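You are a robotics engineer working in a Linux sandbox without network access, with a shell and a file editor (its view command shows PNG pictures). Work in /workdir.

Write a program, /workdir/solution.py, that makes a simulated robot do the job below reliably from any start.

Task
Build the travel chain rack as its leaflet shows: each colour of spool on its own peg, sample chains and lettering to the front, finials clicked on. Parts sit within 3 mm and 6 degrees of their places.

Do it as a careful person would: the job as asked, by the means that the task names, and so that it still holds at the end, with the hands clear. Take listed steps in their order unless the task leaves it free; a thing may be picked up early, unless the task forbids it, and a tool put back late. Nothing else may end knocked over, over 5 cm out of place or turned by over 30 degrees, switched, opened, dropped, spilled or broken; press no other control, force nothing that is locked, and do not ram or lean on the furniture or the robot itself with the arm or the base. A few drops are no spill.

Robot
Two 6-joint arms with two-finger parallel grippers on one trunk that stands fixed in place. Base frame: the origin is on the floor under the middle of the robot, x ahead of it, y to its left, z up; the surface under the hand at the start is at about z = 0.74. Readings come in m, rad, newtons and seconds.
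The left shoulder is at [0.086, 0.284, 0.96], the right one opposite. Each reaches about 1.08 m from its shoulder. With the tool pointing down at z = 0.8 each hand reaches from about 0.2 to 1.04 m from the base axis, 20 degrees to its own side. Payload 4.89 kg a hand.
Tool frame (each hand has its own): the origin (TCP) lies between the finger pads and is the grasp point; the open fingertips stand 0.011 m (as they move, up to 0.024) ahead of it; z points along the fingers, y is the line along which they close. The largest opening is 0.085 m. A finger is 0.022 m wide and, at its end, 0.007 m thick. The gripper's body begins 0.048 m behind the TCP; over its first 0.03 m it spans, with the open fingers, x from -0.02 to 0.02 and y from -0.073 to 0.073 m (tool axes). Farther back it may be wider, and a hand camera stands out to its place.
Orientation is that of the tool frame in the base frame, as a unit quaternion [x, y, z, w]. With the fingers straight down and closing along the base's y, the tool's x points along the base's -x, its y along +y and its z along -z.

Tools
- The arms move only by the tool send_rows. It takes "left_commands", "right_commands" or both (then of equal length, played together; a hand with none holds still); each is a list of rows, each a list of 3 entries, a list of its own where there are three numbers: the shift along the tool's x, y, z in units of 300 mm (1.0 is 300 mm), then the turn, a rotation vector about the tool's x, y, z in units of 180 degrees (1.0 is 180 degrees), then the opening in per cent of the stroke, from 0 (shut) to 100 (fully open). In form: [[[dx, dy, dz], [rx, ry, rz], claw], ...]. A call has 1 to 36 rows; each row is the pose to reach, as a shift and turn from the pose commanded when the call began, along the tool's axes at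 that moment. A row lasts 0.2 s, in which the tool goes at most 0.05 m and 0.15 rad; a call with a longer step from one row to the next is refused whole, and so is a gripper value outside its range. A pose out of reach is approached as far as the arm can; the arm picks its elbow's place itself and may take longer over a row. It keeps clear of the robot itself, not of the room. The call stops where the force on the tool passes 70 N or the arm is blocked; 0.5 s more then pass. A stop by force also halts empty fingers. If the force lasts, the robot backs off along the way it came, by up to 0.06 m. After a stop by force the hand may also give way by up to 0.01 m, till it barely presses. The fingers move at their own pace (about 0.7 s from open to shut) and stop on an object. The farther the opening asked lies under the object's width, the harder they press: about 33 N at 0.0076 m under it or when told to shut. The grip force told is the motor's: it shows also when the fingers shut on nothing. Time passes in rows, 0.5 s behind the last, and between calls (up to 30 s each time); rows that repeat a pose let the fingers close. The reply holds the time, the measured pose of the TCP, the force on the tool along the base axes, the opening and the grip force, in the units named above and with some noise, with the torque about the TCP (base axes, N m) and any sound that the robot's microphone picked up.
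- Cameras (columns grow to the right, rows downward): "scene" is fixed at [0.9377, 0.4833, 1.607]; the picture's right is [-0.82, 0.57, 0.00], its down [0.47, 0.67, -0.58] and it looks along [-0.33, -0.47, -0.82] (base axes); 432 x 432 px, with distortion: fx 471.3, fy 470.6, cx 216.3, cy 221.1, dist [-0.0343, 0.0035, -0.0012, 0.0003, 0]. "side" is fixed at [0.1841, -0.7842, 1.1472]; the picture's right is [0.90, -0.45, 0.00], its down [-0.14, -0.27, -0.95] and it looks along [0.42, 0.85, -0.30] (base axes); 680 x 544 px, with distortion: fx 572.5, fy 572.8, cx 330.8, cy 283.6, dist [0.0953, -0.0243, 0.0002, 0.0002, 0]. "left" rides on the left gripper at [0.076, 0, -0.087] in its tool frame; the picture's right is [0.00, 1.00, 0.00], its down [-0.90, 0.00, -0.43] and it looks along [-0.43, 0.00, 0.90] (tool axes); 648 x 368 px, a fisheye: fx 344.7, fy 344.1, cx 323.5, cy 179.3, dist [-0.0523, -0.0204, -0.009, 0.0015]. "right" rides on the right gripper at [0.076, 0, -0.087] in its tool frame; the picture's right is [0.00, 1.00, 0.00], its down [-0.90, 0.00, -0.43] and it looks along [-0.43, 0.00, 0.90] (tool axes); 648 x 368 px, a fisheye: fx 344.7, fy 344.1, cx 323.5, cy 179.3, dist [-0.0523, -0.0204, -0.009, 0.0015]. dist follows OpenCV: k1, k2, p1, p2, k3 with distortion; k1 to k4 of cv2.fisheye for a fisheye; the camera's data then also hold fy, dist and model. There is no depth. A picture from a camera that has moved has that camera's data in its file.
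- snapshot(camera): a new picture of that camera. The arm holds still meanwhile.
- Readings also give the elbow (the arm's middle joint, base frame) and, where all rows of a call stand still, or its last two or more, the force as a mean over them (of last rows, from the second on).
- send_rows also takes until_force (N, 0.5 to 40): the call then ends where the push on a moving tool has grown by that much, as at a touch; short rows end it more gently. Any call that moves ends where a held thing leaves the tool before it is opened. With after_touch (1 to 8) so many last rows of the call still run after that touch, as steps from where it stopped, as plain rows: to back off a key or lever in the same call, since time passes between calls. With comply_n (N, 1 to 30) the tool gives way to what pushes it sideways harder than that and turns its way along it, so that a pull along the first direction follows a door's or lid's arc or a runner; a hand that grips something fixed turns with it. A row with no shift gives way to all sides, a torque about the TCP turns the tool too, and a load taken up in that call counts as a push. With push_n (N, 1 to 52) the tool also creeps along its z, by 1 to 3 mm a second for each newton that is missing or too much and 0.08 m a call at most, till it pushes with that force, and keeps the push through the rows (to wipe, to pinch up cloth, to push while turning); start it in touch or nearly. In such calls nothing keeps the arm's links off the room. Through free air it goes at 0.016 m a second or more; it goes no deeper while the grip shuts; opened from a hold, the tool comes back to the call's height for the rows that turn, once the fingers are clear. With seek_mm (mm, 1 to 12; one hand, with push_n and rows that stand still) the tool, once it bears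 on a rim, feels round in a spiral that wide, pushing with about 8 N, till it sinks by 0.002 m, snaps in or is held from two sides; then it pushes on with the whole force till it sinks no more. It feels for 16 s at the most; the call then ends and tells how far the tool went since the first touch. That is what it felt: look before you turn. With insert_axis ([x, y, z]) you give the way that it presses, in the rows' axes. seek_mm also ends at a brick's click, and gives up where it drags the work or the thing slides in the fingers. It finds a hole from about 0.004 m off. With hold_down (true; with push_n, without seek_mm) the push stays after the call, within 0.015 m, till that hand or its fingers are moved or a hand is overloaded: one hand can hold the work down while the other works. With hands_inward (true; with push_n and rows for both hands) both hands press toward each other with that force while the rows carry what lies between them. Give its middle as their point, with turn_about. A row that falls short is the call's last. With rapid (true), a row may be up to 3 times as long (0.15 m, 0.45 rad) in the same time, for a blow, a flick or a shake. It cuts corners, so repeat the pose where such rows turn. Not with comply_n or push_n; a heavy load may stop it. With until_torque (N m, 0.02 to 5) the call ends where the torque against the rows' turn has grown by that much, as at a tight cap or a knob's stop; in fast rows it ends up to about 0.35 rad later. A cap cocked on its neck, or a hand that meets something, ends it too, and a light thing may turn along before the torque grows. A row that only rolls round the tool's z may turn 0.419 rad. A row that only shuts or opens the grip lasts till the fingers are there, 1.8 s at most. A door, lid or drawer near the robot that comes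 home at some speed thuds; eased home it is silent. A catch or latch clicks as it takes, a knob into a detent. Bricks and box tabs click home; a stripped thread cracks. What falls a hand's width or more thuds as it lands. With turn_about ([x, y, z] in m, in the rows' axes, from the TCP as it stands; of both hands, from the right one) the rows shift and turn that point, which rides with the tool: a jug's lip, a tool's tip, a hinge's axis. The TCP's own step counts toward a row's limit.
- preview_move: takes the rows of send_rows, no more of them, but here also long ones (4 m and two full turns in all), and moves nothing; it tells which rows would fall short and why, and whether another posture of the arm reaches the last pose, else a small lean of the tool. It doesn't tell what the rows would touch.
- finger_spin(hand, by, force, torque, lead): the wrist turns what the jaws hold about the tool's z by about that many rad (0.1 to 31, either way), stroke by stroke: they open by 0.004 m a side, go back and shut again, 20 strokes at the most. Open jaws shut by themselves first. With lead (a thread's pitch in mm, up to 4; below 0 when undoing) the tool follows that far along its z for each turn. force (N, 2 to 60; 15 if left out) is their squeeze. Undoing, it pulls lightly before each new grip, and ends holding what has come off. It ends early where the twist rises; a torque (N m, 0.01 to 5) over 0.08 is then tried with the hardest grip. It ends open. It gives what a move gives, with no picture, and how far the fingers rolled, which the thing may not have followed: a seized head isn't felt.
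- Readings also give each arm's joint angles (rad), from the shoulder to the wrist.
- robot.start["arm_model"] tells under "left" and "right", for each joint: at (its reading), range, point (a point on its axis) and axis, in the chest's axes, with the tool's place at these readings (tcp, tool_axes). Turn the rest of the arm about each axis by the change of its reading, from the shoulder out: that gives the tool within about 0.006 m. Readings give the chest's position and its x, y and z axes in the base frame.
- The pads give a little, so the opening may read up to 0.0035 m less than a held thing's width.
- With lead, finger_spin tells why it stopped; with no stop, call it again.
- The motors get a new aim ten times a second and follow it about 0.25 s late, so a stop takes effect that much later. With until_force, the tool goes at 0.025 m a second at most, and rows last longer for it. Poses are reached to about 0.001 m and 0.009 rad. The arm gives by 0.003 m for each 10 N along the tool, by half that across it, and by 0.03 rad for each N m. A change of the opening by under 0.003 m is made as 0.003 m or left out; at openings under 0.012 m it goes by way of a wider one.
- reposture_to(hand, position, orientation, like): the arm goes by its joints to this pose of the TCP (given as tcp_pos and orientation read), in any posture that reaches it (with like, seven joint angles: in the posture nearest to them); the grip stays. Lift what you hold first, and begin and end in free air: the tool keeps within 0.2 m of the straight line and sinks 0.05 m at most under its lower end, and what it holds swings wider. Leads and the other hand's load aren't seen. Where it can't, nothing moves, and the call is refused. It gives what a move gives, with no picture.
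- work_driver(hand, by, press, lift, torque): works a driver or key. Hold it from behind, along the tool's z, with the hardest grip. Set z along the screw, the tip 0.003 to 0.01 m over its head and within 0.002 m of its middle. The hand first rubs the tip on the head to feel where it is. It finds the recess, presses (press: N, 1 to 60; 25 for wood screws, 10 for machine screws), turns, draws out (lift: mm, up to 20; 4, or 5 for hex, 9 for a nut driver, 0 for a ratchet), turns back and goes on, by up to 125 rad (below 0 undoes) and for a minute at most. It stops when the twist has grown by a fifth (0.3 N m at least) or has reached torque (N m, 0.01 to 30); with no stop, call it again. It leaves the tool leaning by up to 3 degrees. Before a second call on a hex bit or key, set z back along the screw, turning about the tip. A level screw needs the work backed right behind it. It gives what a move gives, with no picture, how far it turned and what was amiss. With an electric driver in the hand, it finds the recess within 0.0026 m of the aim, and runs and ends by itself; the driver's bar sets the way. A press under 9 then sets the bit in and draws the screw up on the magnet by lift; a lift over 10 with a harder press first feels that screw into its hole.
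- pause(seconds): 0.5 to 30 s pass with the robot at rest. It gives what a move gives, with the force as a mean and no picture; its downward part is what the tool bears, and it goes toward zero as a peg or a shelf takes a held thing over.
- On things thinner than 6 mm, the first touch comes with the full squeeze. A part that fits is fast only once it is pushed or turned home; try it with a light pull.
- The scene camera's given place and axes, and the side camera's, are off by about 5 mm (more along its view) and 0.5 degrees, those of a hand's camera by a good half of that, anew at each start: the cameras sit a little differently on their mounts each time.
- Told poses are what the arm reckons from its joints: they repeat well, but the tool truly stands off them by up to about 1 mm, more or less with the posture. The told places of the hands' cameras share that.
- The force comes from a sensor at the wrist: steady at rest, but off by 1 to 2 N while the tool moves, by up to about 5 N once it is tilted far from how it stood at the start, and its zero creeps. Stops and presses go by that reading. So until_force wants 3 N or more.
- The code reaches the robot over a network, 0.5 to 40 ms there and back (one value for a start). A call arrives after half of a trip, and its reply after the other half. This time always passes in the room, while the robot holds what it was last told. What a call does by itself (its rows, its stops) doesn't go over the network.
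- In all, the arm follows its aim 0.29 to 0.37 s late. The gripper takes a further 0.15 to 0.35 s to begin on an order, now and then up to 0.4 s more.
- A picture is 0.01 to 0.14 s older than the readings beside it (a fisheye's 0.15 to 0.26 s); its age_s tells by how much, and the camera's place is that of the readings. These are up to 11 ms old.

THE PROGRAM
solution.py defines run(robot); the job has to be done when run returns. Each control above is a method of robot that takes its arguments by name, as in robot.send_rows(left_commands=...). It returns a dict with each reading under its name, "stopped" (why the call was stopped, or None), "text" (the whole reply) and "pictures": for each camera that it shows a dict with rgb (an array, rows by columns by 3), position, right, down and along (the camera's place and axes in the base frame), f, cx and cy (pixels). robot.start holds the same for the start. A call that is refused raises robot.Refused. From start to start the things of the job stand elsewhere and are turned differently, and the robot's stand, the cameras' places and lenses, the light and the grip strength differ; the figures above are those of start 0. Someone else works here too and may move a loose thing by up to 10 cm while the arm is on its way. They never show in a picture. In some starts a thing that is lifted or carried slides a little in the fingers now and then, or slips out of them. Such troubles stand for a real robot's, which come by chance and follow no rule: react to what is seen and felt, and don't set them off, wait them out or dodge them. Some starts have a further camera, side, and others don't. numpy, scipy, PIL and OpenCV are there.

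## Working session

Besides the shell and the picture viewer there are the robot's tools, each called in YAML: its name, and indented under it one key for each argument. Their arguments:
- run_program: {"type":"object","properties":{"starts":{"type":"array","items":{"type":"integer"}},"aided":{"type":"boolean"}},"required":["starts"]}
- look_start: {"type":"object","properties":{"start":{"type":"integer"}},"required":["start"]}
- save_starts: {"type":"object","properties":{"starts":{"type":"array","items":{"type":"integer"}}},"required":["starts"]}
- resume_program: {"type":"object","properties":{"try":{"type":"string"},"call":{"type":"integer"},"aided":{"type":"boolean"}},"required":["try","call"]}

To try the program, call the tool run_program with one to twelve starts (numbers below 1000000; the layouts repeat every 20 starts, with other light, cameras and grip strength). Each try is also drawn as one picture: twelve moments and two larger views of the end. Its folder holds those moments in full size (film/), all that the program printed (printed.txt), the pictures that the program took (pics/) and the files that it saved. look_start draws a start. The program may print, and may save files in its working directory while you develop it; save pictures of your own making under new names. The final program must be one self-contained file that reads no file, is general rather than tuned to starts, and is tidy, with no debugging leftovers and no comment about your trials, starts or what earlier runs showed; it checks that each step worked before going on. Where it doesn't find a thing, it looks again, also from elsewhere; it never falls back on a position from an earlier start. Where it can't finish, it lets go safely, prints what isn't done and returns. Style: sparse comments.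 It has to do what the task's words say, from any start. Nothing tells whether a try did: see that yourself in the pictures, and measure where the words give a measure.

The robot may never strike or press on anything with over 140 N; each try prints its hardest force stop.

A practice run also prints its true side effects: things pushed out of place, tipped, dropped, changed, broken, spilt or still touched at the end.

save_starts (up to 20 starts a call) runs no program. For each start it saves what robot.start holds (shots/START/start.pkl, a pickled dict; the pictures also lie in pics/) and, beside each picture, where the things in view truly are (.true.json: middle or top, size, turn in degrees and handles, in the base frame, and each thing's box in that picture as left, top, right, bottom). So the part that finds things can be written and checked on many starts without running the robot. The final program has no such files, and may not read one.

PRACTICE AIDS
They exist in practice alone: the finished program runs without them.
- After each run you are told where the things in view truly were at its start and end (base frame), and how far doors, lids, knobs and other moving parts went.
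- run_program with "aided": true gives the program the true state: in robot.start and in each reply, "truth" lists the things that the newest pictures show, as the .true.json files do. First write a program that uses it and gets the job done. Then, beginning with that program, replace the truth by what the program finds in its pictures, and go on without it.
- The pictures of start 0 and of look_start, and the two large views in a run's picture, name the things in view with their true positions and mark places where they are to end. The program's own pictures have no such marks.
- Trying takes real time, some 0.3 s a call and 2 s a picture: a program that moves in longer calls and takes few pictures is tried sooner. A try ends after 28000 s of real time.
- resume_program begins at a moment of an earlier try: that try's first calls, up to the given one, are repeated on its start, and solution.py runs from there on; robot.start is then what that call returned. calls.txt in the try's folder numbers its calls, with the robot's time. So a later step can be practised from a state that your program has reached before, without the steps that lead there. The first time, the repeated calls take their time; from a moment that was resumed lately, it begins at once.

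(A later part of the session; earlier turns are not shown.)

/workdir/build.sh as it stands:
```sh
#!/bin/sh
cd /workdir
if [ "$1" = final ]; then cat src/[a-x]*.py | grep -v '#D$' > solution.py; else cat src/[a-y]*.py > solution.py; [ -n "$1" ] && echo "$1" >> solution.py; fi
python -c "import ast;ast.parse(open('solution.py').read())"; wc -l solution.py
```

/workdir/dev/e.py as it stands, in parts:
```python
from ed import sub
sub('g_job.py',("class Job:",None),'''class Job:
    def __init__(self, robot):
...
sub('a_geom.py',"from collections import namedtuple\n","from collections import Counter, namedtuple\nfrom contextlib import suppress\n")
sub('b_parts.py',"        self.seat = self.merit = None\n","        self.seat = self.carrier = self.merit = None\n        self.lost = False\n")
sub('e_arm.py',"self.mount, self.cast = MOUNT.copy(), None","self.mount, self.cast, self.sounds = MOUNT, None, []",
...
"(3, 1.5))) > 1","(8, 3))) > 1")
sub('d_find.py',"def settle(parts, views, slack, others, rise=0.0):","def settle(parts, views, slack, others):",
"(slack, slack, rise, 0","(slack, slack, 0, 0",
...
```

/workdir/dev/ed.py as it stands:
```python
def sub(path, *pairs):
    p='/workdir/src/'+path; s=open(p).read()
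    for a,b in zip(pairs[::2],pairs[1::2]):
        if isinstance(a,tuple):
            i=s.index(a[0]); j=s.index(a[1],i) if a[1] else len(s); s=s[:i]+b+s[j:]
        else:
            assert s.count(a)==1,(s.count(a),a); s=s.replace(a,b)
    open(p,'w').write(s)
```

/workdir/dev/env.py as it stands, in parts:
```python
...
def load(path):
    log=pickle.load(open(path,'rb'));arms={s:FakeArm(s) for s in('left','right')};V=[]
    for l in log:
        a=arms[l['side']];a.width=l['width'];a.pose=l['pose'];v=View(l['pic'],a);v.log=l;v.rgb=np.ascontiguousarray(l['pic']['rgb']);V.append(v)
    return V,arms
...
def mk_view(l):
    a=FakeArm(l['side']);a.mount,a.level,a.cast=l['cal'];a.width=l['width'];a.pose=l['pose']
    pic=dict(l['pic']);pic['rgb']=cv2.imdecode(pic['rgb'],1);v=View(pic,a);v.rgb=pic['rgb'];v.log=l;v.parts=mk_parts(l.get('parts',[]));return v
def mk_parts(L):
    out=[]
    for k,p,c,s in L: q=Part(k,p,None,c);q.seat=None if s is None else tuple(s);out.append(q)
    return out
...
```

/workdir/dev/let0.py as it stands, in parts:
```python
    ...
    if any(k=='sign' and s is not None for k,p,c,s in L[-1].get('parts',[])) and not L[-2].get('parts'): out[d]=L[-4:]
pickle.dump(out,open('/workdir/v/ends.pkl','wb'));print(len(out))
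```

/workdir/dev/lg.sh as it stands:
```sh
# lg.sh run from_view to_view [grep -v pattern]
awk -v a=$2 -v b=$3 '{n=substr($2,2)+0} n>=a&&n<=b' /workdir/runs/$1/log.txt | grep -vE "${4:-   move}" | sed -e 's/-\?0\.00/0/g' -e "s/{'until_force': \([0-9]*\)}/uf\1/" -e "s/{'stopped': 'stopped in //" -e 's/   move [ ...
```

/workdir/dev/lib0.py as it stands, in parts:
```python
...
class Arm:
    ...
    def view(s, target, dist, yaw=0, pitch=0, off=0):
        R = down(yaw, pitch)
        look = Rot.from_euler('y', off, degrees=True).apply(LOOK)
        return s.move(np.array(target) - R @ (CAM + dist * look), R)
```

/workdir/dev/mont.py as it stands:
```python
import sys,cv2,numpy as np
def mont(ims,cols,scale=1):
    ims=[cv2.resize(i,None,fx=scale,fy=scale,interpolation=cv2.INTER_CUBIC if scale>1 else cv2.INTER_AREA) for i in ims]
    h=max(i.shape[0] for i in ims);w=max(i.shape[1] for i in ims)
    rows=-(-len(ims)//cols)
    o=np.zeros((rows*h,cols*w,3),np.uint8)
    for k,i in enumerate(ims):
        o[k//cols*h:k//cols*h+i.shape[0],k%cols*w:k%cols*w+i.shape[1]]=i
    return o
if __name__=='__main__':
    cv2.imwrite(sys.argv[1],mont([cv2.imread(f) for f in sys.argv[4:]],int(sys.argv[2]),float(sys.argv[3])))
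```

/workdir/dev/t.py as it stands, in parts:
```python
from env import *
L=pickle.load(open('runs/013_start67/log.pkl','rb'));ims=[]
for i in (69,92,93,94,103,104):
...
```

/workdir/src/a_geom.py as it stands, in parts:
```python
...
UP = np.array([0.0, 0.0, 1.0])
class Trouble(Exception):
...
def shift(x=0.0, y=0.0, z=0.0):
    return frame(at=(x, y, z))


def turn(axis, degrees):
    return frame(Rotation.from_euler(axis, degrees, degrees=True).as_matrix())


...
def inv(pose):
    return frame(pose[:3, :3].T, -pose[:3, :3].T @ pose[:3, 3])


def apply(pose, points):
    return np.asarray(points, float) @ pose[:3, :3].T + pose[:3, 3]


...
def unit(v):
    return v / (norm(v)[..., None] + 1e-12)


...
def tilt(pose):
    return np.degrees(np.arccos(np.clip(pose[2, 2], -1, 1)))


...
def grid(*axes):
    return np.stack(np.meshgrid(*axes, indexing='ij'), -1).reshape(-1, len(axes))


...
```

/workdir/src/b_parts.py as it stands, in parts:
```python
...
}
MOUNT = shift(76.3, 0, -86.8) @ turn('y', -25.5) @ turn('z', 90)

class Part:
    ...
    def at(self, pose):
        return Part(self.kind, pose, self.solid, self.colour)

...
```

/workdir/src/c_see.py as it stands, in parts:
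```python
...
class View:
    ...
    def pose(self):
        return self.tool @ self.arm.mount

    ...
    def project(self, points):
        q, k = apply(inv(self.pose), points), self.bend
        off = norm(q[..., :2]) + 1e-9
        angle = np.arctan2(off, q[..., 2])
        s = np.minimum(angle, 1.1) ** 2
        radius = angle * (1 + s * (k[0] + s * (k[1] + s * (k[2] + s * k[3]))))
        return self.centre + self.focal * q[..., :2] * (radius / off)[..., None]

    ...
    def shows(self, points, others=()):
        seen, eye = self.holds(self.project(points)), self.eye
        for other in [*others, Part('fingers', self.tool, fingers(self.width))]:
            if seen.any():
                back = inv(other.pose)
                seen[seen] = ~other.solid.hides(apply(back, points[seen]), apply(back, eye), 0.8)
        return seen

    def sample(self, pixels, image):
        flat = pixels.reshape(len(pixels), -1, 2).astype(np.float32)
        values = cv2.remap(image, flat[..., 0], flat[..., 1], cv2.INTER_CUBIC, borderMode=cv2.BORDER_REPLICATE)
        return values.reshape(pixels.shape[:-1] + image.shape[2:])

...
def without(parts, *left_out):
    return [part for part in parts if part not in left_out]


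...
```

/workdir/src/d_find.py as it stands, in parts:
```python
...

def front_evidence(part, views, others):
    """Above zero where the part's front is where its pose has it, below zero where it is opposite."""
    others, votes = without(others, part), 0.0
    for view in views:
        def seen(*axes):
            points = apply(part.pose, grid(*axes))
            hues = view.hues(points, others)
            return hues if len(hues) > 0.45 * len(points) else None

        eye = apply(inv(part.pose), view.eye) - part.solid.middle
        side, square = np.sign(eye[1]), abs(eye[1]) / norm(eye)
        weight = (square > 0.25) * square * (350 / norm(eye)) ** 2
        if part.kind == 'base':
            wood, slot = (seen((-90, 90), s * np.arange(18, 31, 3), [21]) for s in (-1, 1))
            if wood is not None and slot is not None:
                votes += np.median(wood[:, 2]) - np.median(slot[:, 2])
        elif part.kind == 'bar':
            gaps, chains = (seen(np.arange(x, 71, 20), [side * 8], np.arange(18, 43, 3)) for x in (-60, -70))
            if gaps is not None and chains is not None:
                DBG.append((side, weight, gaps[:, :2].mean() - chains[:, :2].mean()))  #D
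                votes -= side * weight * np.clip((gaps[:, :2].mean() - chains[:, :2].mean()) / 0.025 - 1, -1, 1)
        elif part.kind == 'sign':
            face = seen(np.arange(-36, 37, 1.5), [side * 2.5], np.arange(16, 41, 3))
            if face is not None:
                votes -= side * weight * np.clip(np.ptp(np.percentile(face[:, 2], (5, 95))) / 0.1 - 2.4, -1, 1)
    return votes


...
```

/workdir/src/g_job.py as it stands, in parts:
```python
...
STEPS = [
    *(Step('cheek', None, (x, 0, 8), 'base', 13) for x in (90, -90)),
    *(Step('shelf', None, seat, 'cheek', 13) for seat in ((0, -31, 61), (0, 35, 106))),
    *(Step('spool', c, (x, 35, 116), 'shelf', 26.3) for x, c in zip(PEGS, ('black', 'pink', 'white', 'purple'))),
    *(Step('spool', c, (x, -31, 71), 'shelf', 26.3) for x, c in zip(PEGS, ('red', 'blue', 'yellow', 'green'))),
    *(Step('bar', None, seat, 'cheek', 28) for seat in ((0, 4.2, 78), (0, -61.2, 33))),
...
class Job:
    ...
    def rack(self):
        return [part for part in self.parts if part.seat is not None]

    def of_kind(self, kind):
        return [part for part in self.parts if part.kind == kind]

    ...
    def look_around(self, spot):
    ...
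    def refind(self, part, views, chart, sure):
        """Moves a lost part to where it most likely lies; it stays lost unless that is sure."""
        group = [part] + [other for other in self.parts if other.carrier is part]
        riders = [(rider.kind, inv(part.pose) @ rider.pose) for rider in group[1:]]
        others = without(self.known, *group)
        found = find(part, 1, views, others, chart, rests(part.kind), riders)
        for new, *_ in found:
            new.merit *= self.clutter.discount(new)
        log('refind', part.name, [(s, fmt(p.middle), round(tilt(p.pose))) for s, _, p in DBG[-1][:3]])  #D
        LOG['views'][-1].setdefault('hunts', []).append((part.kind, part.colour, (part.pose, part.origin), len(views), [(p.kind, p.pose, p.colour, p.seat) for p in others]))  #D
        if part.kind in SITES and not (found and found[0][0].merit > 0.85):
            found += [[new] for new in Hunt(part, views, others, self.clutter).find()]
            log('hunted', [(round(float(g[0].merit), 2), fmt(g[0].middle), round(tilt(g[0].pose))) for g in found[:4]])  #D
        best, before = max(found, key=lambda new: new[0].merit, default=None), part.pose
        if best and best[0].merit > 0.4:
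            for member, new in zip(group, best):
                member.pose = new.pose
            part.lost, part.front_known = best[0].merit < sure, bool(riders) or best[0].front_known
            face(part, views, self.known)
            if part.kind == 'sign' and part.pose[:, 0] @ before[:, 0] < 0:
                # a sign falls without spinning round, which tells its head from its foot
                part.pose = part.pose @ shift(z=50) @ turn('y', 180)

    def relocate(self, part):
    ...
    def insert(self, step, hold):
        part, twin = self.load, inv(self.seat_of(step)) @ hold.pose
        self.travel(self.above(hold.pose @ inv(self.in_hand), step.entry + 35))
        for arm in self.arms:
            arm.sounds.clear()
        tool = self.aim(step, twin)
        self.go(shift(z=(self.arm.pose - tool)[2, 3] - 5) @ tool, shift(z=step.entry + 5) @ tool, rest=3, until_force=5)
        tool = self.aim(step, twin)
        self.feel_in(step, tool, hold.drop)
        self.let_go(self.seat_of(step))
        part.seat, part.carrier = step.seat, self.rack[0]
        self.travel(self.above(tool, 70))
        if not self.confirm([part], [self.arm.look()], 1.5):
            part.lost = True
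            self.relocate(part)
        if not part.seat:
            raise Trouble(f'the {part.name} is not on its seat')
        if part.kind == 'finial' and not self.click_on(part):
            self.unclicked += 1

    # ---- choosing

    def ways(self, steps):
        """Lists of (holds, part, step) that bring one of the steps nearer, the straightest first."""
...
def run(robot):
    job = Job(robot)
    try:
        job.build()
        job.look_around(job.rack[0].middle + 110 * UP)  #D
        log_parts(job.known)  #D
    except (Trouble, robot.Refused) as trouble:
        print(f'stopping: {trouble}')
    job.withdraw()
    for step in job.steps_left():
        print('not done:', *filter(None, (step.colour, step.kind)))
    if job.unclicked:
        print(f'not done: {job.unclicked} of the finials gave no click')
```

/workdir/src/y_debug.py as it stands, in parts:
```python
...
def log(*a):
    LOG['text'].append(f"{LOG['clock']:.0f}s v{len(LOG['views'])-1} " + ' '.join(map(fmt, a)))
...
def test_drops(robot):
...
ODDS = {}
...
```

View /workdir/v/a.png

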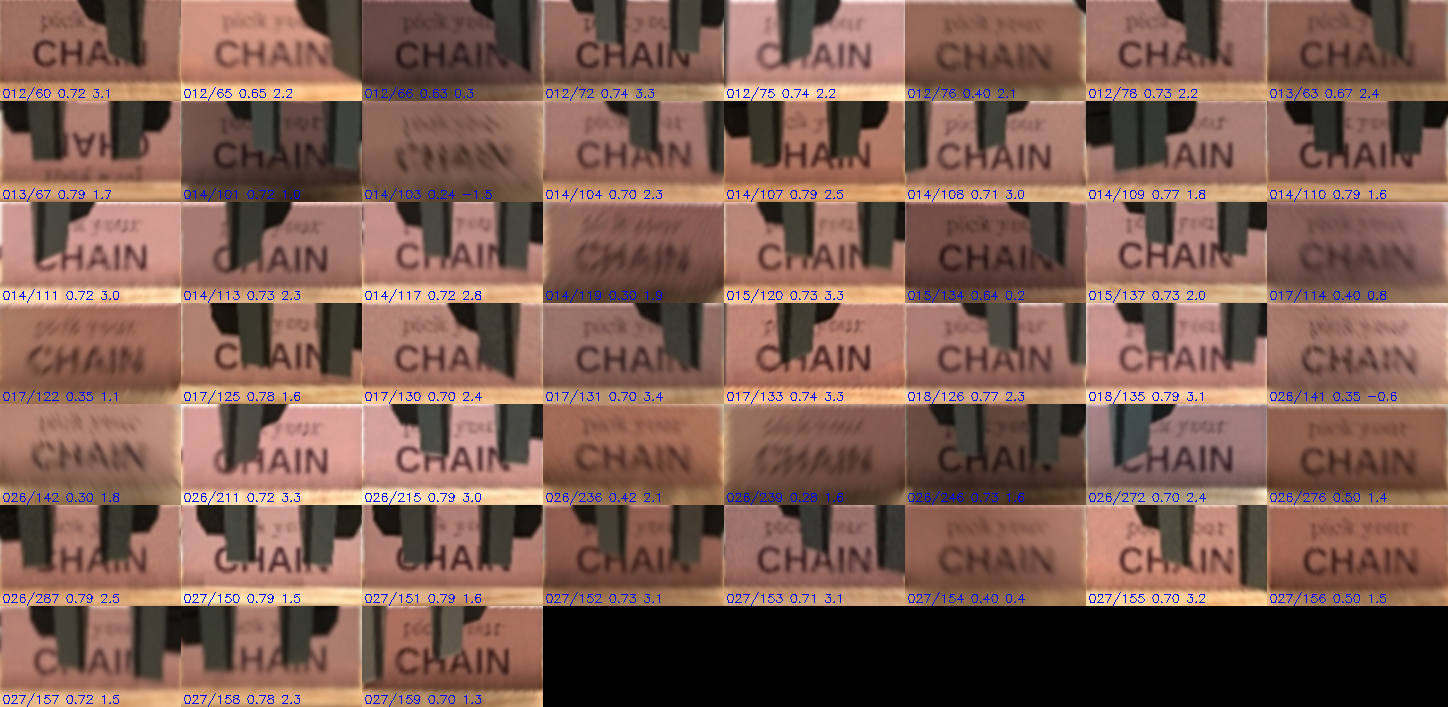

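```bash
cd /workdir/dev; export OMP_NUM_THREADS=1; cat > let2.py <<'E'
from env import *
E=pickle.load(open('/workdir/v/ends.pkl','rb'));acc=[]
for d,L in E.items():
    if d=='013_start67': continue
    V=[mk_view(l) for l in L];P=V[-1].parts;s=[p for p in P if p.kind=='sign'][0]
    sq=[-unit(apply(inv(s.pose),v.eye)-s.solid.middle)[1] for v in V];v=V[int(np.argmax(sq))]
    if max(sq)<.45: continue
    pts=apply(s.pose,grid(np.arange(-45,45.1,.5),[-2.5],np.arange(50,-.1,-.5)));im=v.sample(v.project(pts),v.hue)[:,2];ok=v.shows(pts)
    im-=np.median(im[ok]);im[~ok]=np.nan;acc.append(im.reshape(181,101).T)
m=np.nanmedian(acc,0);im=cv2.cvtColor(cv2.resize(np.uint8((200+250*np.nan_to_num(m)).clip(0,255)),None,fx=5,fy=5,interpolation=cv2.INTER_CUBIC),cv2.COLOR_GRAY2BGR)
for x in range(-40,41,5): cv2.line(im,(452+10*x,400),(452+10*x,180),(0,0,255),1);cv2.putText(im,str(x),(440+10*x,420),0,.4,(255,0,0))
for z in range(10,45,5): cv2.line(im,(100,502-10*z),(800,502-10*z),(0,160,0),1);cv2.putText(im,str(z),(70,505-10*z),0,.4,(255,0,0))
cv2.imwrite('/workdir/v/a.png',im)
E
python let2.py
```

```text
(no output)
```

View /workdir/v/a.png

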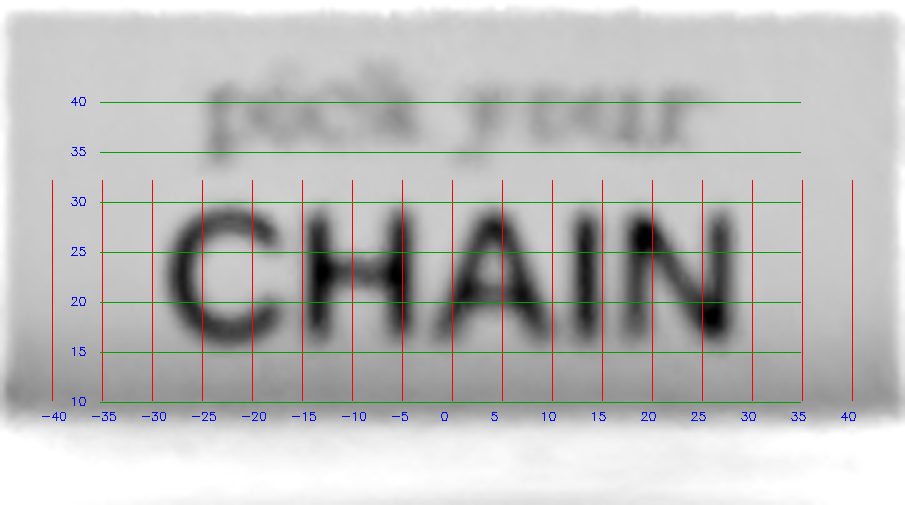

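```bash
cd /workdir/dev; export OMP_NUM_THREADS=1; python - <<'E'
from ed import sub
sub('b_parts.py', """MOUNT = shift(""", """# the strokes of the word CHAIN on the sign's front, in x and z
WORD = [[(-18.5, 26.5), (-22, 28.3), (-26, 26.5), (-27.3, 22.5), (-26, 18.5), (-22, 16.8), (-18.5, 19)],
        [(-13.3, 17), (-13.3, 28.5)], [(-13.3, 23), (-5, 23)], [(-5, 17), (-5, 28.5)],
        [(-0.5, 17), (4.3, 28.5), (9, 17)], [(1, 20), (7.5, 20)], [(13.3, 17), (13.3, 28.5)],
        [(18.5, 17), (18.5, 28.5), (26.7, 17), (26.7, 28.5)]]
MOUNT = shift(""")
sub('d_find.py', """def front_evidence(""", '''def legibility(sign, view, others):
    """How well the view shows the word where the sign's pose has it, as a correlation."""
    strokes = np.concatenate([np.linspace(a, b, 20) for line in WORD for a, b in zip(line, line[1:])])
    points = grid(np.arange(-33, 34), [-3.5], np.arange(15, 31))
    points = points[view.shows(apply(sign.pose, points), others)]
    if len(points) < 500 or unit(view.eye - sign.middle) @ sign.pose[:3, 1] > -0.2:
        return 0.0
    ink = np.exp(-cKDTree(strokes).query(points[:, ::2])[0] ** 2 / 5)
    shades = view.sample(view.project(apply(sign.pose, points + grid(range(-2, 3), [1], range(-3, 4))[:, None])), view.hue)
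    return np.max(unit(shades[..., 2] - shades[..., 2].mean(1, keepdims=True)) @ unit(ink.mean() - ink))


def misread(sign, views, others):
    """Tells whether the sign's word shows elsewhere than its pose has it, and turns the pose to match."""
    centre = shift(*sign.solid.middle)
    poses = [sign.pose] + [sign.pose @ centre @ turn(axis, 180) @ inv(centre) for axis in 'xyz']
    scores = [max(legibility(sign.at(pose), view, without(others, sign)) for view in views) for pose in poses]
    log('read', np.array(scores))  #D
    wrong = max(scores) > max(0.55, scores[0] + 0.15)
    if wrong:
        sign.pose = poses[np.argmax(scores)]
    return wrong


def front_evidence(''')
E
cat > let3.py <<'E'
from env import *
E=pickle.load(open('/workdir/v/ends.pkl','rb'));o=[]
for d,L in E.items():
    V=[mk_view(l) for l in L];P=V[-1].parts;s=[p for p in P if p.kind=='sign'][0]
    w=misread(s,V,P);o.append(f"{d[:3]}/{d[9:]} {'WRONG' if w else ''} {LOG['text'][-1].split('read')[1]}")
for i in range(0,len(o),3): print(' | '.join(o[i:i+3]))
E
python let3.py; cat > let4.py <<'E'
from env import *
for f in sorted(glob.glob('/workdir/runs/02[67]*/log.pkl')):
    L=pickle.load(open(f,'rb'));cal={}
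    for l in L[13:]: cal[l['side']]=l['cal']
    V=[mk_view({**l,'cal':cal[l['side']]}) for l in L[:13] if l['side'] in cal];P=mk_parts([l['parts'] for l in L if l.get('parts')][0]);s=[p for p in P if p.kind=='sign'][0]
    fe=front_evidence(s,V,P);w=misread(s,V,P);print(f[14:-8],w,LOG['text'][-1].split('read')[1],round(fe,2))
E
python let4.py
```

```text
012/60   [0.87 0.00 0.41 0.00] | 012/65   [0.84 0.00 0.34 0.00] | 012/66   [0.83 0.04 0.32 0.00]
012/72   [0.85 0.00 0.34 0.00] | 012/75   [0.88 0.00 0.39 0.00] | 012/76   [0.77 0.00 0.24 0.00]
012/78   [0.84 0.00 0.38 0.00] | 013/63   [0.84 0.00 0.36 0.00] | 013/67 WRONG  [0.34 0.00 0.86 0.00]
014/101   [0.81 0.21 0.38 0.13] | 014/103   [0.72 0.19 0.31 0.09] | 014/104   [0.85 0.00 0.45 0.00]
014/107   [0.80 0.00 0.38 0.00] | 014/108   [0.82 0.00 0.35 0.00] | 014/109   [0.87 0.00 0.31 0.00]
014/110   [0.83 0.00 0.31 0.00] | 014/111   [0.86 0.00 0.35 0.00] | 014/113   [0.86 0.00 0.29 0.00]
014/117   [0.84 0.13 0.38 0.06] | 014/119   [0.74 0.04 0.28 0.00] | 015/120   [0.87 0.15 0.35 0.10]
015/134   [0.80 0.10 0.30 0.00] | 015/137   [0.86 0.17 0.41 0.06] | 017/114   [0.71 0.00 0.34 0.00]
017/122   [0.80 0.07 0.24 0.00] | 017/125   [0.88 0.00 0.41 0.00] | 017/130   [0.87 0.00 0.28 0.00]
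017/131   [0.87 0.00 0.27 0.00] | 017/133   [0.84 0.00 0.37 0.00] | 018/126   [0.85 0.00 0.37 0.00]
018/135   [0.89 0.00 0.35 0.00] | 026/141   [0.70 0.00 0.30 0.08] | 026/142   [0.76 0.18 0.37 0.00]
026/211   [0.87 0.00 0.30 0.00] | 026/215   [0.84 0.00 0.33 0.00] | 026/236   [0.76 0.00 0.30 0.00]
026/239   [0.74 0.00 0.25 0.00] | 026/246   [0.85 0.20 0.25 0.13] | 026/272   [0.84 0.00 0.31 0.00]
026/276   [0.77 0.00 0.23 0.02] | 026/287   [0.80 0.00 0.34 0.00] | 027/150   [0.83 0.00 0.29 0.00]
027/151   [0.81 0.00 0.32 0.00] | 027/152   [0.84 0.00 0.29 0.00] | 027/153   [0.87 0.00 0.40 0.00]
027/154   [0.75 0.00 0.35 0.00] | 027/155   [0.86 0.00 0.37 0.00] | 027/156   [0.78 0.00 0.28 0.00]
027/157   [0.90 0.15 0.31 0.05] | 027/158   [0.80 0.00 0.47 0.00] | 027/159   [0.82 0.00 0.34 0.00]
026_start141 False  [0.61 0.00 0.30 0.00] 0.38
026_start142 False  [0.78 0.00 0.29 0.00] 0.77
026_start211 False  [0.75 0.00 0.31 0.00] 0.75
026_start215 False  [0.71 0.00 0.33 0.00] 0.59
026_start236 False  [0.77 0.00 0.31 0.00] 0.69
026_start239 False  [0.76 0.03 0.39 0.00] 0.49
026_start246 False  [0.55 0.01 0.33 0.00] 0.36
026_start272 False  [0.81 0.18 0.34 0.21] 0.98
026_start276 False  [0.80 0.00 0.27 0.00] 1.03
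026_start287 False  [0.60 0.07 0.31 0.11] 0.59
027_start150 False  [0.62 0.02 0.31 0.11] 0.51
027_start151 False  [0.72 0.00 0.39 0.00] 0.71
027_start152 False  [0.76 0.05 0.32 0.14] 0.85
027_start153 False  [0.80 0.22 0.37 0.07] 0.64
027_start154 False  [0.73 0.00 0.31 0.00] 0.86
027_start155 False  [0.69 0.00 0.31 0.00] 1.14
027_start156 False  [0.84 0.00 0.33 0.00] 1.05
027_start157 False  [0.52 0.20 0.26 0.10] 0.34
027_start158 False  [0.64 0.00 0.34 0.00] 0.61
027_start159 False  [0.75 0.00 0.34 0.08] 0.5
```

```bash
cd /workdir/dev; python - <<'E'
from ed import sub
sub('g_job.py', """            if part.kind == 'sign' and part.pose[:, 0] @ before[:, 0] < 0:
                # a sign falls without spinning round, which tells its head from its foot
                part.pose = part.pose @ shift(z=50) @ turn('y', 180)
""", """            if part.kind == 'sign':
                # a sign seldom spins round as it falls, which tells head from foot where it lies on its face
                if part.pose[:, 0] @ before[:, 0] < 0:
                    part.pose = part.pose @ shift(z=50) @ turn('y', 180)
                misread(part, views, self.known)
""", """            self.unclicked += 1
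""", """            self.unclicked += 1
        if part.kind == 'sign' and misread(part, self.look_around(part.middle - 50 * UP), self.known):
            part.seat = part.carrier = None
            raise Trouble('the sign reads the wrong way')
""", """        job.look_around(job.rack[0].middle + 110 * UP)  #D
""", "")
E
cat >> ../src/y_debug.py <<'E'
def test_sign(robot):
    mode = int(np.asarray(robot.start['pictures']['left']['rgb']).sum()) % 3
    STEPS[:] = [s for s in STEPS if s.kind in ('cheek', 'shelf', 'rail', 'finial', 'sign')]
    choose, done = Job.choose, []
    def choose2(self, steps):
        sign = self.of_kind('sign')[0]
        if steps[0].kind == 'sign' and not done and (mode == 0 or tilt(sign.pose) > 30):
            c = shift(*sign.solid.middle); sign.pose = sign.pose @ c @ turn('y' if mode else 'z', 180) @ inv(c); done.append(1)
            print('FLIP', mode); log('== FLIP', mode)
        return choose(self, steps)
    Job.choose = choose2
    ODDS.update(cheek=0, shelf=0, rail=0, finial=0, slide=0, sign=1 if mode else 0)
    test_drops(robot)
E
cd ..; ./build.sh 'TEST = test_sign'
```

```text
2032 solution.py
```

run_program:
  starts: [20,21,22,24,26,29]
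  aided: true

```text
start 20: the program ran to its end; ended at 621 s after 280 calls; force stops 0; side effects: none; picture: runs/029_start20/film.png
truly, at the start (base frame, m): travel rack base middle [0.679, 0.048, 0.75], turned -89.0 degrees; stepped plywood cheek middle [0.738, 0.274, 0.849], turned -91.0 degrees; stepped plywood cheek middle [0.737, 0.214, 0.849], turned -91.0 degrees; peg shelf middle [0.56, -0.231, 0.758], turned -81.0 degrees; velvet sample bar middle [0.697, -0.224, 0.766], turned -88.0 degrees; peg shelf middle [0.639, -0.212, 0.758], turned -88.0 degrees; velvet sample bar middle [0.801, -0.198, 0.766], turned -103.0 degrees; red painted spool middle [0.564, 0.073, 0.762], turned 104.0 degrees; blue painted spool middle [0.456, 0.239, 0.762], turned -38.0 degrees; yellow painted spool middle [0.505, -0.01, 0.762], turned 97.0 degrees; green painted spool middle [0.446, 0.183, 0.762], turned 64.0 degrees; black painted spool middle [0.499, 0.091, 0.762], turned 109.0 degrees; pink painted spool middle [0.563, -0.051, 0.762], turned 78.0 degrees; white painted spool middle [0.446, 0.29, 0.762], turned 106.0 degrees; purple painted spool middle [0.525, 0.154, 0.762], turned 102.0 degrees; grooved top rail middle [0.418, -0.009, 0.747], turned -103.0 degrees
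truly, at the end (base frame, m): travel rack base middle [0.68, 0.048, 0.75], turned -89.0 degrees; stepped plywood cheek middle [0.678, 0.138, 0.851], turned -89.0 degrees; stepped plywood cheek middle [0.682, -0.042, 0.851], turned -89.0 degrees; peg shelf middle [0.649, 0.047, 0.819], turned -89.0 degrees; velvet sample bar middle [0.732, -0.228, 0.747], turned -82.0 degrees; peg shelf middle [0.715, 0.048, 0.864], turned 91.0 degrees; velvet sample bar middle [0.801, -0.198, 0.766], turned -103.0 degrees; red painted spool middle [0.564, 0.073, 0.762], turned 104.0 degrees; blue painted spool middle [0.456, 0.239, 0.762], turned -38.0 degrees; yellow painted spool middle [0.505, -0.01, 0.762], turned 97.0 degrees; green painted spool middle [0.446, 0.183, 0.762], turned 64.0 degrees; black painted spool middle [0.499, 0.091, 0.762], turned 109.0 degrees; pink painted spool middle [0.563, -0.051, 0.762], turned 78.0 degrees; white painted spool middle [0.446, 0.29, 0.762], turned 106.0 degrees; purple painted spool middle [0.525, 0.154, 0.762], turned 102.0 degrees; grooved top rail middle [0.745, 0.05, 0.938], turned -89.0 degrees
DROP bar; trying again
the fingers met something above the shelf; trying again
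DROP sign; trying again
FLIP 1
the sign reads the wrong way; trying again

start 21: the program ran to its end; ended at 380 s after 180 calls; force stops 0; side effects: none; picture: runs/029_start21/film.png
truly, at the start (base frame, m): travel rack base middle [0.693, -0.04, 0.75], turned 1.0 degrees; stepped plywood cheek middle [0.702, 0.21, 0.849], turned -90.0 degrees; stepped plywood cheek middle [0.702, 0.15, 0.849], turned -90.0 degrees; peg shelf middle [0.402, -0.181, 0.758], turned 92.0 degrees; velvet sample bar middle [0.753, -0.277, 0.766], turned -99.0 degrees; peg shelf middle [0.607, -0.284, 0.758], turned -97.0 degrees; velvet sample bar middle [0.816, -0.289, 0.766], turned -87.0 degrees; red painted spool middle [0.542, -0.016, 0.762], turned 89.0 degrees; blue painted spool middle [0.488, 0.093, 0.762], turned 113.0 degrees; yellow painted spool middle [0.512, -0.164, 0.762], turned 127.0 degrees; green painted spool middle [0.433, 0.042, 0.762], turned 82.0 degrees; black painted spool middle [0.483, 0.019, 0.762], turned -116.0 degrees; pink painted spool middle [0.507, -0.109, 0.762], turned -40.0 degrees; white painted spool middle [0.482, 0.293, 0.762], turned -14.0 degrees; purple painted spool middle [0.484, -0.035, 0.762], turned 108.0 degrees; grooved top rail middle [0.672, -0.292, 0.747], turned -88.0 degrees
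truly, at the end (base frame, m): travel rack base middle [0.693, -0.04, 0.75], turned 1.0 degrees; stepped plywood cheek middle [0.783, -0.038, 0.851], turned 1.0 degrees; stepped plywood cheek middle [0.603, -0.041, 0.851], turned 1.0 degrees; peg shelf middle [0.694, -0.07, 0.819], turned 1.0 degrees; velvet sample bar middle [0.753, -0.277, 0.766], turned -99.0 degrees; peg shelf middle [0.692, -0.005, 0.864], turned -179.0 degrees; velvet sample bar middle [0.816, -0.289, 0.766], turned -87.0 degrees; red painted spool middle [0.542, -0.016, 0.762], turned 89.0 degrees; blue painted spool middle [0.488, 0.093, 0.762], turned 113.0 degrees; yellow painted spool middle [0.512, -0.164, 0.762], turned 127.0 degrees; green painted spool middle [0.433, 0.042, 0.762], turned 82.0 degrees; black painted spool middle [0.483, 0.019, 0.762], turned -116.0 degrees; pink painted spool middle [0.507, -0.109, 0.762], turned -40.0 degrees; white painted spool middle [0.482, 0.293, 0.762], turned -14.0 degrees; purple painted spool middle [0.484, -0.035, 0.762], turned 108.0 degrees; grooved top rail middle [0.693, 0.026, 0.938], turned 1.0 degrees
DROP sign; trying again

start 22: the program ran to its end; ended at 668 s after 274 calls; force stops 0; side effects: none; picture: runs/029_start22/film.png
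truly, at the start (base frame, m): travel rack base middle [0.739, 0.005, 0.75], turned 78.0 degrees; stepped plywood cheek middle [0.779, 0.253, 0.849], turned -95.0 degrees; stepped plywood cheek middle [0.773, 0.193, 0.849], turned -95.0 degrees; peg shelf middle [0.479, -0.024, 0.758], turned 77.0 degrees; velvet sample bar middle [0.8, -0.245, 0.766], turned -90.0 degrees; peg shelf middle [0.597, -0.295, 0.758], turned -55.0 degrees; velvet sample bar middle [0.95, -0.247, 0.766], turned 129.0 degrees; red painted spool middle [0.594, 0.033, 0.762], turned 91.0 degrees; blue painted spool middle [0.533, 0.221, 0.762], turned 99.0 degrees; yellow painted spool middle [0.587, -0.148, 0.762], turned 86.0 degrees; green painted spool middle [0.615, 0.197, 0.762], turned 88.0 degrees; black painted spool middle [0.573, 0.129, 0.762], turned 103.0 degrees; pink painted spool middle [0.594, -0.042, 0.762], turned 114.0 degrees; white painted spool middle [0.525, 0.328, 0.762], turned 95.0 degrees; purple painted spool middle [0.607, 0.077, 0.762], turned 90.0 degrees; grooved top rail middle [0.737, -0.282, 0.747], turned 88.0 degrees
truly, at the end (base frame, m): travel rack base middle [0.739, 0.005, 0.75], turned 78.0 degrees; stepped plywood cheek middle [0.72, -0.083, 0.851], turned 78.0 degrees; stepped plywood cheek middle [0.758, 0.093, 0.851], turned 78.0 degrees; peg shelf middle [0.769, -0.001, 0.819], turned 78.0 degrees; velvet sample bar middle [0.8, -0.245, 0.766], turned -90.0 degrees; peg shelf middle [0.704, 0.013, 0.864], turned -102.0 degrees; velvet sample bar middle [0.95, -0.247, 0.766], turned 129.0 degrees; red painted spool middle [0.594, 0.033, 0.762], turned 91.0 degrees; blue painted spool middle [0.533, 0.221, 0.762], turned 99.0 degrees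; yellow painted spool middle [0.587, -0.148, 0.762], turned 86.0 degrees; green painted spool middle [0.615, 0.197, 0.762], turned 88.0 degrees; black painted spool middle [0.573, 0.129, 0.762], turned 103.0 degrees; pink painted spool middle [0.594, -0.042, 0.762], turned 114.0 degrees; white painted spool middle [0.525, 0.328, 0.762], turned 95.0 degrees; purple painted spool middle [0.607, 0.077, 0.762], turned 90.0 degrees; grooved top rail middle [0.674, 0.02, 0.938], turned 78.0 degrees
the fingers missed the finial; trying again
DROP sign; trying again

start 24: the program ran to its end; ended at 472 s after 197 calls; force stops 0; side effects: none; picture: runs/029_start24/film.png
truly, at the start (base frame, m): travel rack base middle [0.808, -0.052, 0.75], turned -90.0 degrees; stepped plywood cheek middle [0.816, 0.177, 0.849], turned -89.0 degrees; stepped plywood cheek middle [0.817, 0.117, 0.849], turned -89.0 degrees; peg shelf middle [0.574, -0.278, 0.758], turned -44.0 degrees; velvet sample bar middle [0.825, -0.295, 0.766], turned -89.0 degrees; peg shelf middle [0.717, -0.292, 0.758], turned -87.0 degrees; velvet sample bar middle [0.992, -0.336, 0.766], turned 24.0 degrees; red painted spool middle [0.693, -0.024, 0.762], turned 81.0 degrees; blue painted spool middle [0.586, 0.22, 0.762], turned 55.0 degrees; yellow painted spool middle [0.592, -0.1, 0.762], turned 126.0 degrees; green painted spool middle [0.559, 0.121, 0.762], turned 106.0 degrees; black painted spool middle [0.64, 0.136, 0.762], turned -142.0 degrees; pink painted spool middle [0.669, -0.111, 0.762], turned 78.0 degrees; white painted spool middle [0.672, 0.276, 0.762], turned 117.0 degrees; purple painted spool middle [0.573, -0.039, 0.762], turned 166.0 degrees;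 grooved top rail middle [0.778, -0.29, 0.747], turned -92.0 degrees
truly, at the end (base frame, m): travel rack base middle [0.808, -0.052, 0.75], turned -90.0 degrees; stepped plywood cheek middle [0.808, 0.038, 0.851], turned -90.0 degrees; stepped plywood cheek middle [0.808, -0.142, 0.851], turned -90.0 degrees; peg shelf middle [0.777, -0.052, 0.819], turned -90.0 degrees; velvet sample bar middle [0.44, 0.0, 0.766], turned 90.0 degrees; peg shelf middle [0.843, -0.053, 0.864], turned 90.0 degrees; velvet sample bar middle [0.992, -0.336, 0.766], turned 24.0 degrees; red painted spool middle [0.693, -0.024, 0.762], turned 81.0 degrees; blue painted spool middle [0.586, 0.22, 0.762], turned 55.0 degrees; yellow painted spool middle [0.592, -0.1, 0.762], turned 126.0 degrees; green painted spool middle [0.559, 0.121, 0.762], turned 106.0 degrees; black painted spool middle [0.64, 0.136, 0.762], turned -142.0 degrees; pink painted spool middle [0.669, -0.111, 0.762], turned 78.0 degrees; white painted spool middle [0.672, 0.276, 0.762], turned 117.0 degrees; purple painted spool middle [0.625, -0.041, 0.762], turned 166.0 degrees; grooved top rail middle [0.874, -0.053, 0.938], turned -90.0 degrees
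DROP sign; trying again

start 26: the program ran to its end; ended at 479 s after 208 calls; force stops 0; side effects: none; picture: runs/029_start26/film.png
truly, at the start (base frame, m): travel rack base middle [0.649, -0.064, 0.75], turned -8.0 degrees; stepped plywood cheek middle [0.689, 0.186, 0.849], turned -88.0 degrees; stepped plywood cheek middle [0.692, 0.126, 0.849], turned -88.0 degrees; peg shelf middle [0.36, -0.173, 0.758], turned -19.0 degrees; velvet sample bar middle [0.698, -0.307, 0.766], turned -99.0 degrees; peg shelf middle [0.529, -0.383, 0.758], turned -84.0 degrees; velvet sample bar middle [0.88, -0.343, 0.766], turned -130.0 degrees; red painted spool middle [0.537, 0.085, 0.762], turned 134.0 degrees; blue painted spool middle [0.504, 0.216, 0.762], turned 89.0 degrees; yellow painted spool middle [0.549, -0.221, 0.762], turned 99.0 degrees; green painted spool middle [0.465, 0.144, 0.762], turned 153.0 degrees; black painted spool middle [0.432, -0.001, 0.762], turned 115.0 degrees; pink painted spool middle [0.452, -0.076, 0.762], turned 99.0 degrees; white painted spool middle [0.588, 0.32, 0.762], turned 51.0 degrees; purple painted spool middle [0.475, 0.085, 0.762], turned 117.0 degrees; grooved top rail middle [0.625, -0.287, 0.747], turned -92.0 degrees
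truly, at the end (base frame, m): travel rack base middle [0.649, -0.061, 0.75], turned -7.0 degrees; stepped plywood cheek middle [0.735, -0.064, 0.864], turned -7.0 degrees; stepped plywood cheek middle [0.556, -0.05, 0.851], turned -7.0 degrees; peg shelf middle [0.642, -0.088, 0.826], turned -5.0 degrees; velvet sample bar middle [0.698, -0.307, 0.766], turned -99.0 degrees; peg shelf middle [0.649, -0.022, 0.871], turned -4.0 degrees; velvet sample bar middle [0.88, -0.343, 0.766], turned -130.0 degrees; red painted spool middle [0.537, 0.085, 0.762], turned 134.0 degrees; blue painted spool middle [0.504, 0.216, 0.762], turned 89.0 degrees; yellow painted spool middle [0.549, -0.221, 0.762], turned 99.0 degrees; green painted spool middle [0.465, 0.144, 0.762], turned 153.0 degrees; black painted spool middle [0.432, -0.001, 0.762], turned 115.0 degrees; pink painted spool middle [0.452, -0.076, 0.762], turned 99.0 degrees; white painted spool middle [0.588, 0.32, 0.762], turned 51.0 degrees; purple painted spool middle [0.475, 0.085, 0.762], turned 117.0 degrees; grooved top rail middle [0.65, 0.013, 0.956], turned -8.0 degrees
the finial has been moved; trying again
the finial slipped out; trying again
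the fingers met something above the finial; trying again
the fingers met something above the finial; trying again
the fingers met something above the finial; trying again
the arm was stopped: None; trying again
the arm was stopped: None; trying again
the arm was stopped: None; trying again
the arm was stopped: None; trying again
the arm was stopped: None; trying again
stopping: the finial takes too many tries
not done: finial
not done: sign

start 29: the program ran to its end; ended at 978 s after 291 calls; force stops 0; side effects: none; picture: runs/029_start29/film.png
truly, at the start (base frame, m): travel rack base middle [0.762, 0.006, 0.75], turned -99.0 degrees; stepped plywood cheek middle [0.816, 0.255, 0.849], turned -82.0 degrees; stepped plywood cheek middle [0.824, 0.195, 0.849], turned -82.0 degrees; peg shelf middle [0.471, -0.194, 0.758], turned 89.0 degrees; velvet sample bar middle [0.809, -0.284, 0.766], turned -95.0 degrees; peg shelf middle [0.577, -0.359, 0.758], turned -109.0 degrees; velvet sample bar middle [0.963, -0.295, 0.766], turned -37.0 degrees; red painted spool middle [0.614, 0.015, 0.762], turned 117.0 degrees; blue painted spool middle [0.552, 0.148, 0.762], turned -127.0 degrees; yellow painted spool middle [0.561, -0.131, 0.762], turned 20.0 degrees; green painted spool middle [0.495, 0.143, 0.762], turned 85.0 degrees; black painted spool middle [0.622, 0.16, 0.762], turned 65.0 degrees; pink painted spool middle [0.568, -0.054, 0.762], turned 106.0 degrees; white painted spool middle [0.538, 0.33, 0.762], turned 44.0 degrees; purple painted spool middle [0.603, 0.084, 0.762], turned 118.0 degrees; grooved top rail middle [0.76, -0.243, 0.747], turned -87.0 degrees
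truly, at the end (base frame, m): travel rack base middle [0.762, 0.006, 0.75], turned -99.0 degrees; stepped plywood cheek middle [0.747, -0.083, 0.851], turned -99.0 degrees; stepped plywood cheek middle [0.776, 0.095, 0.851], turned -99.0 degrees; peg shelf middle [0.731, 0.011, 0.819], turned 81.0 degrees; velvet sample bar middle [0.401, 0.006, 0.78], turned 102.0 degrees; peg shelf middle [0.796, 0.0, 0.864], turned -100.0 degrees; velvet sample bar middle [0.963, -0.295, 0.766], turned -37.0 degrees; red painted spool middle [0.614, 0.015, 0.762], turned 117.0 degrees; blue painted spool middle [0.552, 0.148, 0.762], turned -127.0 degrees; yellow painted spool middle [0.561, -0.131, 0.762], turned 20.0 degrees; green painted spool middle [0.495, 0.143, 0.762], turned 85.0 degrees; black painted spool middle [0.622, 0.16, 0.762], turned 65.0 degrees; pink painted spool middle [0.568, -0.054, 0.762], turned 106.0 degrees; white painted spool middle [0.538, 0.33, 0.762], turned 44.0 degrees; purple painted spool middle [0.603, 0.084, 0.762], turned 118.0 degrees; grooved top rail middle [0.401, 0.0, 0.747], turned 90.0 degrees
DROP bar; trying again
the fingers met something above the rail; trying again
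the fingers met something above the rail; trying again
the fingers met something above the rail; trying again
the fingers met something above the rail; trying again
the rack has been moved; trying again
the fingers met something above the rail; trying again
the fingers met something above the rail; trying again
the rail has been moved; trying again
the rail has been moved; trying again
the rail has been moved; trying again
the rail has been moved; trying again
stopping: the rail takes too many tries
not done: rail
not done: finial
not done: finial
not done: sign
```

```bash
cd /workdir; grep -nE 'TROUBLE|== plan' runs/029_start26/log.txt | cut -c1-200 | sed -n '6,22p'; n=$(grep -n 'slipped out' runs/029_start26/log.txt | head -1 | sed 's/.* v\([0-9]*\) .*/\1/'); sh dev/lg.sh 029_start26 $n 99 'confirm' 200 | grep -vE 'err .* w 4[45]' | head -50
```

```text
130:214s v32 == plan finial to (-90, 66, 205) cost 3.04 left [0.00 0.00 17.8] (c0.9 lean 30 open 38 drop 0 roll 79 str 567) (c0.3 lean 30 open 22 drop 3 roll -3 str 730)
134:243s v33 TROUBLE the finial has been moved
144:257s v37 == plan finial to (90, 66, 205) cost 2.12 left [0.00 0.00 17.8] (c1.7 lean 0 open 38 drop 0 roll 5 str 477) (c0.1 lean 0 open 22 drop 0 roll 1 str 746)
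170:315s v41 == plan finial to (-90, 66, 205) cost 0.39 left [0.00 0.00 17.8] (c0.0 lean 0 open 38 drop 0 roll -3 str 481) (c0.0 lean 0 open 22 drop 0 roll -4 str 597)
178:328s v42 TROUBLE the finial slipped out
190:344s v46 == plan finial to None cost 0.57 left [-3.8 -7.0 11.0] (c0.2 lean 30 open 36 drop 0 roll -24 str 675) (c0.0 lean 0 open 28 drop 0 roll -3 str 610)
203:376s v48 == plan finial to (-90, 66, 205) cost 3.79 left [-8.3 0.00 14.0] (c0.0 lean 45 open 38 drop 0 roll 67 str 683) (c1.1 lean 45 open 22 drop 3 roll -4 str 398)
209:385s v49 TROUBLE the fingers met something above the finial
216:400s v53 == plan finial to (-90, 66, 205) cost 3.89 left [8.3 0.00 14.0] (c0.1 lean 45 open 38 drop 0 roll -114 str 685) (c1.1 lean 45 open 22 drop 3 roll -29 str 714)
222:408s v54 TROUBLE the fingers met something above the finial
231:425s v58 == plan finial to (-90, 66, 205) cost 4.78 left [-8.3 0.00 14.0] (c1.0 lean 45 open 38 drop 0 roll 64 str 689) (c1.1 lean 45 open 22 drop 3 roll -4 str 398)
237:437s v59 TROUBLE the fingers met something above the finial
246:452s v63 == plan finial to (-90, 66, 205) cost 4.89 left [8.3 0.00 14.0] (c1.1 lean 45 open 38 drop 0 roll -113 str 681) (c1.1 lean 45 open 22 drop 3 roll -29 str 714)
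249:459s v63 TROUBLE the arm was stopped: None
250:459s v63 == plan finial to (-90, 66, 205) cost 4.89 left [8.3 0.00 14.0] (c1.1 lean 45 open 38 drop 0 roll -113 str 681) (c1.1 lean 45 open 22 drop 3 roll -29 str 714)
253:462s v63 TROUBLE the arm was stopped: None
254:462s v63 == plan finial to (-90, 66, 205) cost 4.89 left [8.3 0.00 14.0] (c1.1 lean 45 open 38 drop 0 roll -113 str 681) (c1.1 lean 45 open 22 drop 3 roll -29 str 714)
v42  l 1 [626.8 252.0 816.9] err [-2.0 -0.37 0.59] F [0.52 -0.80 -0.03] w 38.50  
v42  l 2 [628.2 252.4 770.6] err [-1.4 -0.33 -0.50] F [-0.20 -0.70 -0.10] w 38.50 uf6 
v42  l 1 [628.2 252.4 770.5] err [-0.97 -0.23 -0.45] F [-0.17 -0.89 -0.15] w 16.80  
v42  l 2 [627.9 252.8 793.1] err [-0.30 0.40 0.60] F [0.60 -0.50 -0.60] w 16.80  
v42  l 16 [591.5 102.3 970.1] err [23.1 88.2 -49.0] F [0.20 -0.70 -0.40] w 0  row 9 (left hand): the held thing left the tool; the commanded pose is now the measured one', 'heard': 'thud'}
v42 TROUBLE the finial slipped out
v42  l 23 [628.9 166.7 979.5] err [-0.43 -0.39 0.53] F [0.68 -1.8 1.0] w 0  
v43  l 17 [642.2 75.2 965.8] err [0.15 -0.17 -0.23] F [-0.25 0.06 0.28] w 0  
v44  l 10 [578.8 192.2 975.5] err [-0.26 -0.13 0.22] F [0.49 -1.7 0.09] w 0  
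v45  l 16 [572.3 136.7 978.9] err [-0.17 0.23 -0.07] F [-0.19 -0.07 -1.3] w 0  
v46 refind finial [(0.87, '[636.1 61.5 748.0]', 90), (0.58, '[768.0 370.1 751.0]', 0), (0.43, '[502.0 422.2 751.0]', 0)]
v46 == plan finial to None cost 0.57 left [-3.8 -7.0 11.0] (c0.2 lean 30 open 36 drop 0 roll -24 str 675) (c0.0 lean 0 open 28 drop 0 roll -3 str 610)
v47  l 1 [638.8 62.1 831.3] err [0.23 0.09 0.11] F [0.99 -2.5 1.3] w 36.00  
v47  l 3 [639.0 62.2 765.8] err [0.08 0.02 -0.34] F [1.1 -2.2 1.4] w 36.00 uf6 
v47  l 1 [639.3 62.3 766.6] err [0.35 0.11 0.56] F [1.7 -2.3 2.6] w 20.60  
v47  l 2 [639.1 62.5 788.5] err [-0.20 0.20 -0.10] F [1.1 -1.9 1.0] w 20.60  
v47  l 23 [434.4 -194.8 800.2] err [-0.73 0.33 -0.30] F [0.34 -1.2 -0.80] w 20.60  {'heard': 'pop'}
v48 in hand 1.00 [-2.3 -0.04 -0.04 0 0 0.02] 1.00 [-2.1 -0.04 -0.39 0 -0.05 0.02] 20.60
v48  l 1 [432.9 -193.4 775.3] err [-0.64 0.08 -0.16] F [0.20 -0.80 -0.10] w 20.60 uf5 
v48  l 7 [432.8 -193.1 766.0] err [-0.74 0.38 4.5] F [0.60 -0.80 0.80] w 20.60 uf4 row 7 (left hand): touch'}
v48  l 1 [432.8 -193.1 766.0] err [0 0 0] F [0.46 -0.79 0.37] w 26.90  
v48  l 2 [433.6 -193.7 796.5] err [0.80 -0.60 0.50] F [0 -0.50 -0.60] w 26.90  
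v48 == plan finial to (-90, 66, 205) cost 3.79 left [-8.3 0 14.0] (c0.0 lean 45 open 38 drop 0 roll 67 str 683) (c1.1 lean 45 open 22 drop 3 roll -4 str 398)
v49  l 1 [431.2 -209.0 810.8] err [-0.02 -0.16 0.06] F [-1.1 1.4 -3.2] w 38.10  
v49  l 2 [431.3 -208.9 808.8] err [0.88 -1.0 43.1] F [-0.40 1.2 -2.7] w 38.10 uf6 
v49  l 1 [431.4 -208.9 810.6] err [0.20 0.10 -0.20] F [-1.2 0.80 -3.4] w 38.10  
v49 TROUBLE the fingers met something above the finial
v49  l 14 [463.0 -177.3 979.2] err [-0.69 0.03 0.23] F [0.77 -2.0 0.92] w 38.10  
v50  l 17 [478.8 -263.9 966.0] err [-0.22 0.30 -0.03] F [0.09 -0.50 0.33] w 38.10  
v51  l 10 [411.6 -154.5 975.3] err [-0.50 0.42 0.02] F [0.63 -1.3 -0.53] w 38.10  
v52  l 16 [408.7 -210.7 978.8] err [0.09 0.36 -0.17] F [0.08 0.05 -0.84] w 38.10  
v53 refind finial [(0.93, '[439.2 -199.2 748.0]', 90), (0.08, '[526.6 62.3 751.0]', 180)]
v53 == plan finial to (-90, 66, 205) cost 3.89 left [8.3 0 14.0] (c0.1 lean 45 open 38 drop 0 roll -114 str 685) (c1.1 lean 45 open 22 drop 3 roll -29 str 714)
v54  l 1 [430.2 -208.5 811.1] err [-0.31 -0.26 0.27] F [-1.0 1.9 -2.9] w 38.10  
v54  l 2 [430.3 -208.4 809.3] err [-0.68 -0.82 43.6] F [-1.2 1.6 -2.9] w 38.10 uf6 
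v54  l 1 [430.1 -208.4 811.3] err [-0.20 0.10 0.20] F [-1.1 1.2 -3.3] w 38.10  
v54 TROUBLE the fingers met something above the finial
v54  l 27 [447.6 -166.7 979.2] err [0.25 0.17 0.23] F [0.23 -1.6 0.33] w 38.10  
v55  l 17 [514.0 -231.1 965.8] err [-0.09 -0.04 -0.23] F [0.65 0.03 0.77] w 38.10  
v56  l 10 [392.1 -177.6 975.1] err [-0.14 0.55 -0.18] F [-0.29 -1.0 -0.79] w 38.10  
v57  l 16 [421.6 -226.2 979.1] err [-0.03 -0.08 0.13] F [-0.83 0.15 -1.4] w 38.10  
v58 refind finial [(0.95, '[439.3 -199.4 748.0]', 90)]
v58 == plan finial to (-90, 66, 205) cost 4.78 left [-8.3 0 14.0] (c1.0 lean 45 open 38 drop 0 roll 64 str 689) (c1.1 lean 45 open 22 drop 3 roll -4 str 398)
v59  l 1 [431.0 -208.2 810.8] err [0.11 0.18 0.06] F [-0.98 1.3 -3.2] w 38.10  
v59  l 2 [431.0 -208.3 807.4] err [0.61 -0.50 41.7] F [-1.9 1.6 -2.9] w 38.10 uf6 
v59  l 1 [430.8 -208.4 811.0] err [-0.20 -0.20 0.20] F [-1.2 1.4 -3.7] w 38.10  
v59 TROUBLE the fingers met something above the finial
v59  l 16 [472.1 -195.6 978.7] err [0.29 -0.21 -0.27] F [0.06 -1.0 0.79] w 38.10  
v60  l 17 [434.3 -279.6 965.6] err [0.04 0.43 -0.43] F [-0.63 -0.24 -0.62] w 38.10  
v61  l 10 [442.0 -147.2 975.3] err [-0.40 0.24 0.02] F [0.74 -1.9 -0.09] w 38.10  
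```

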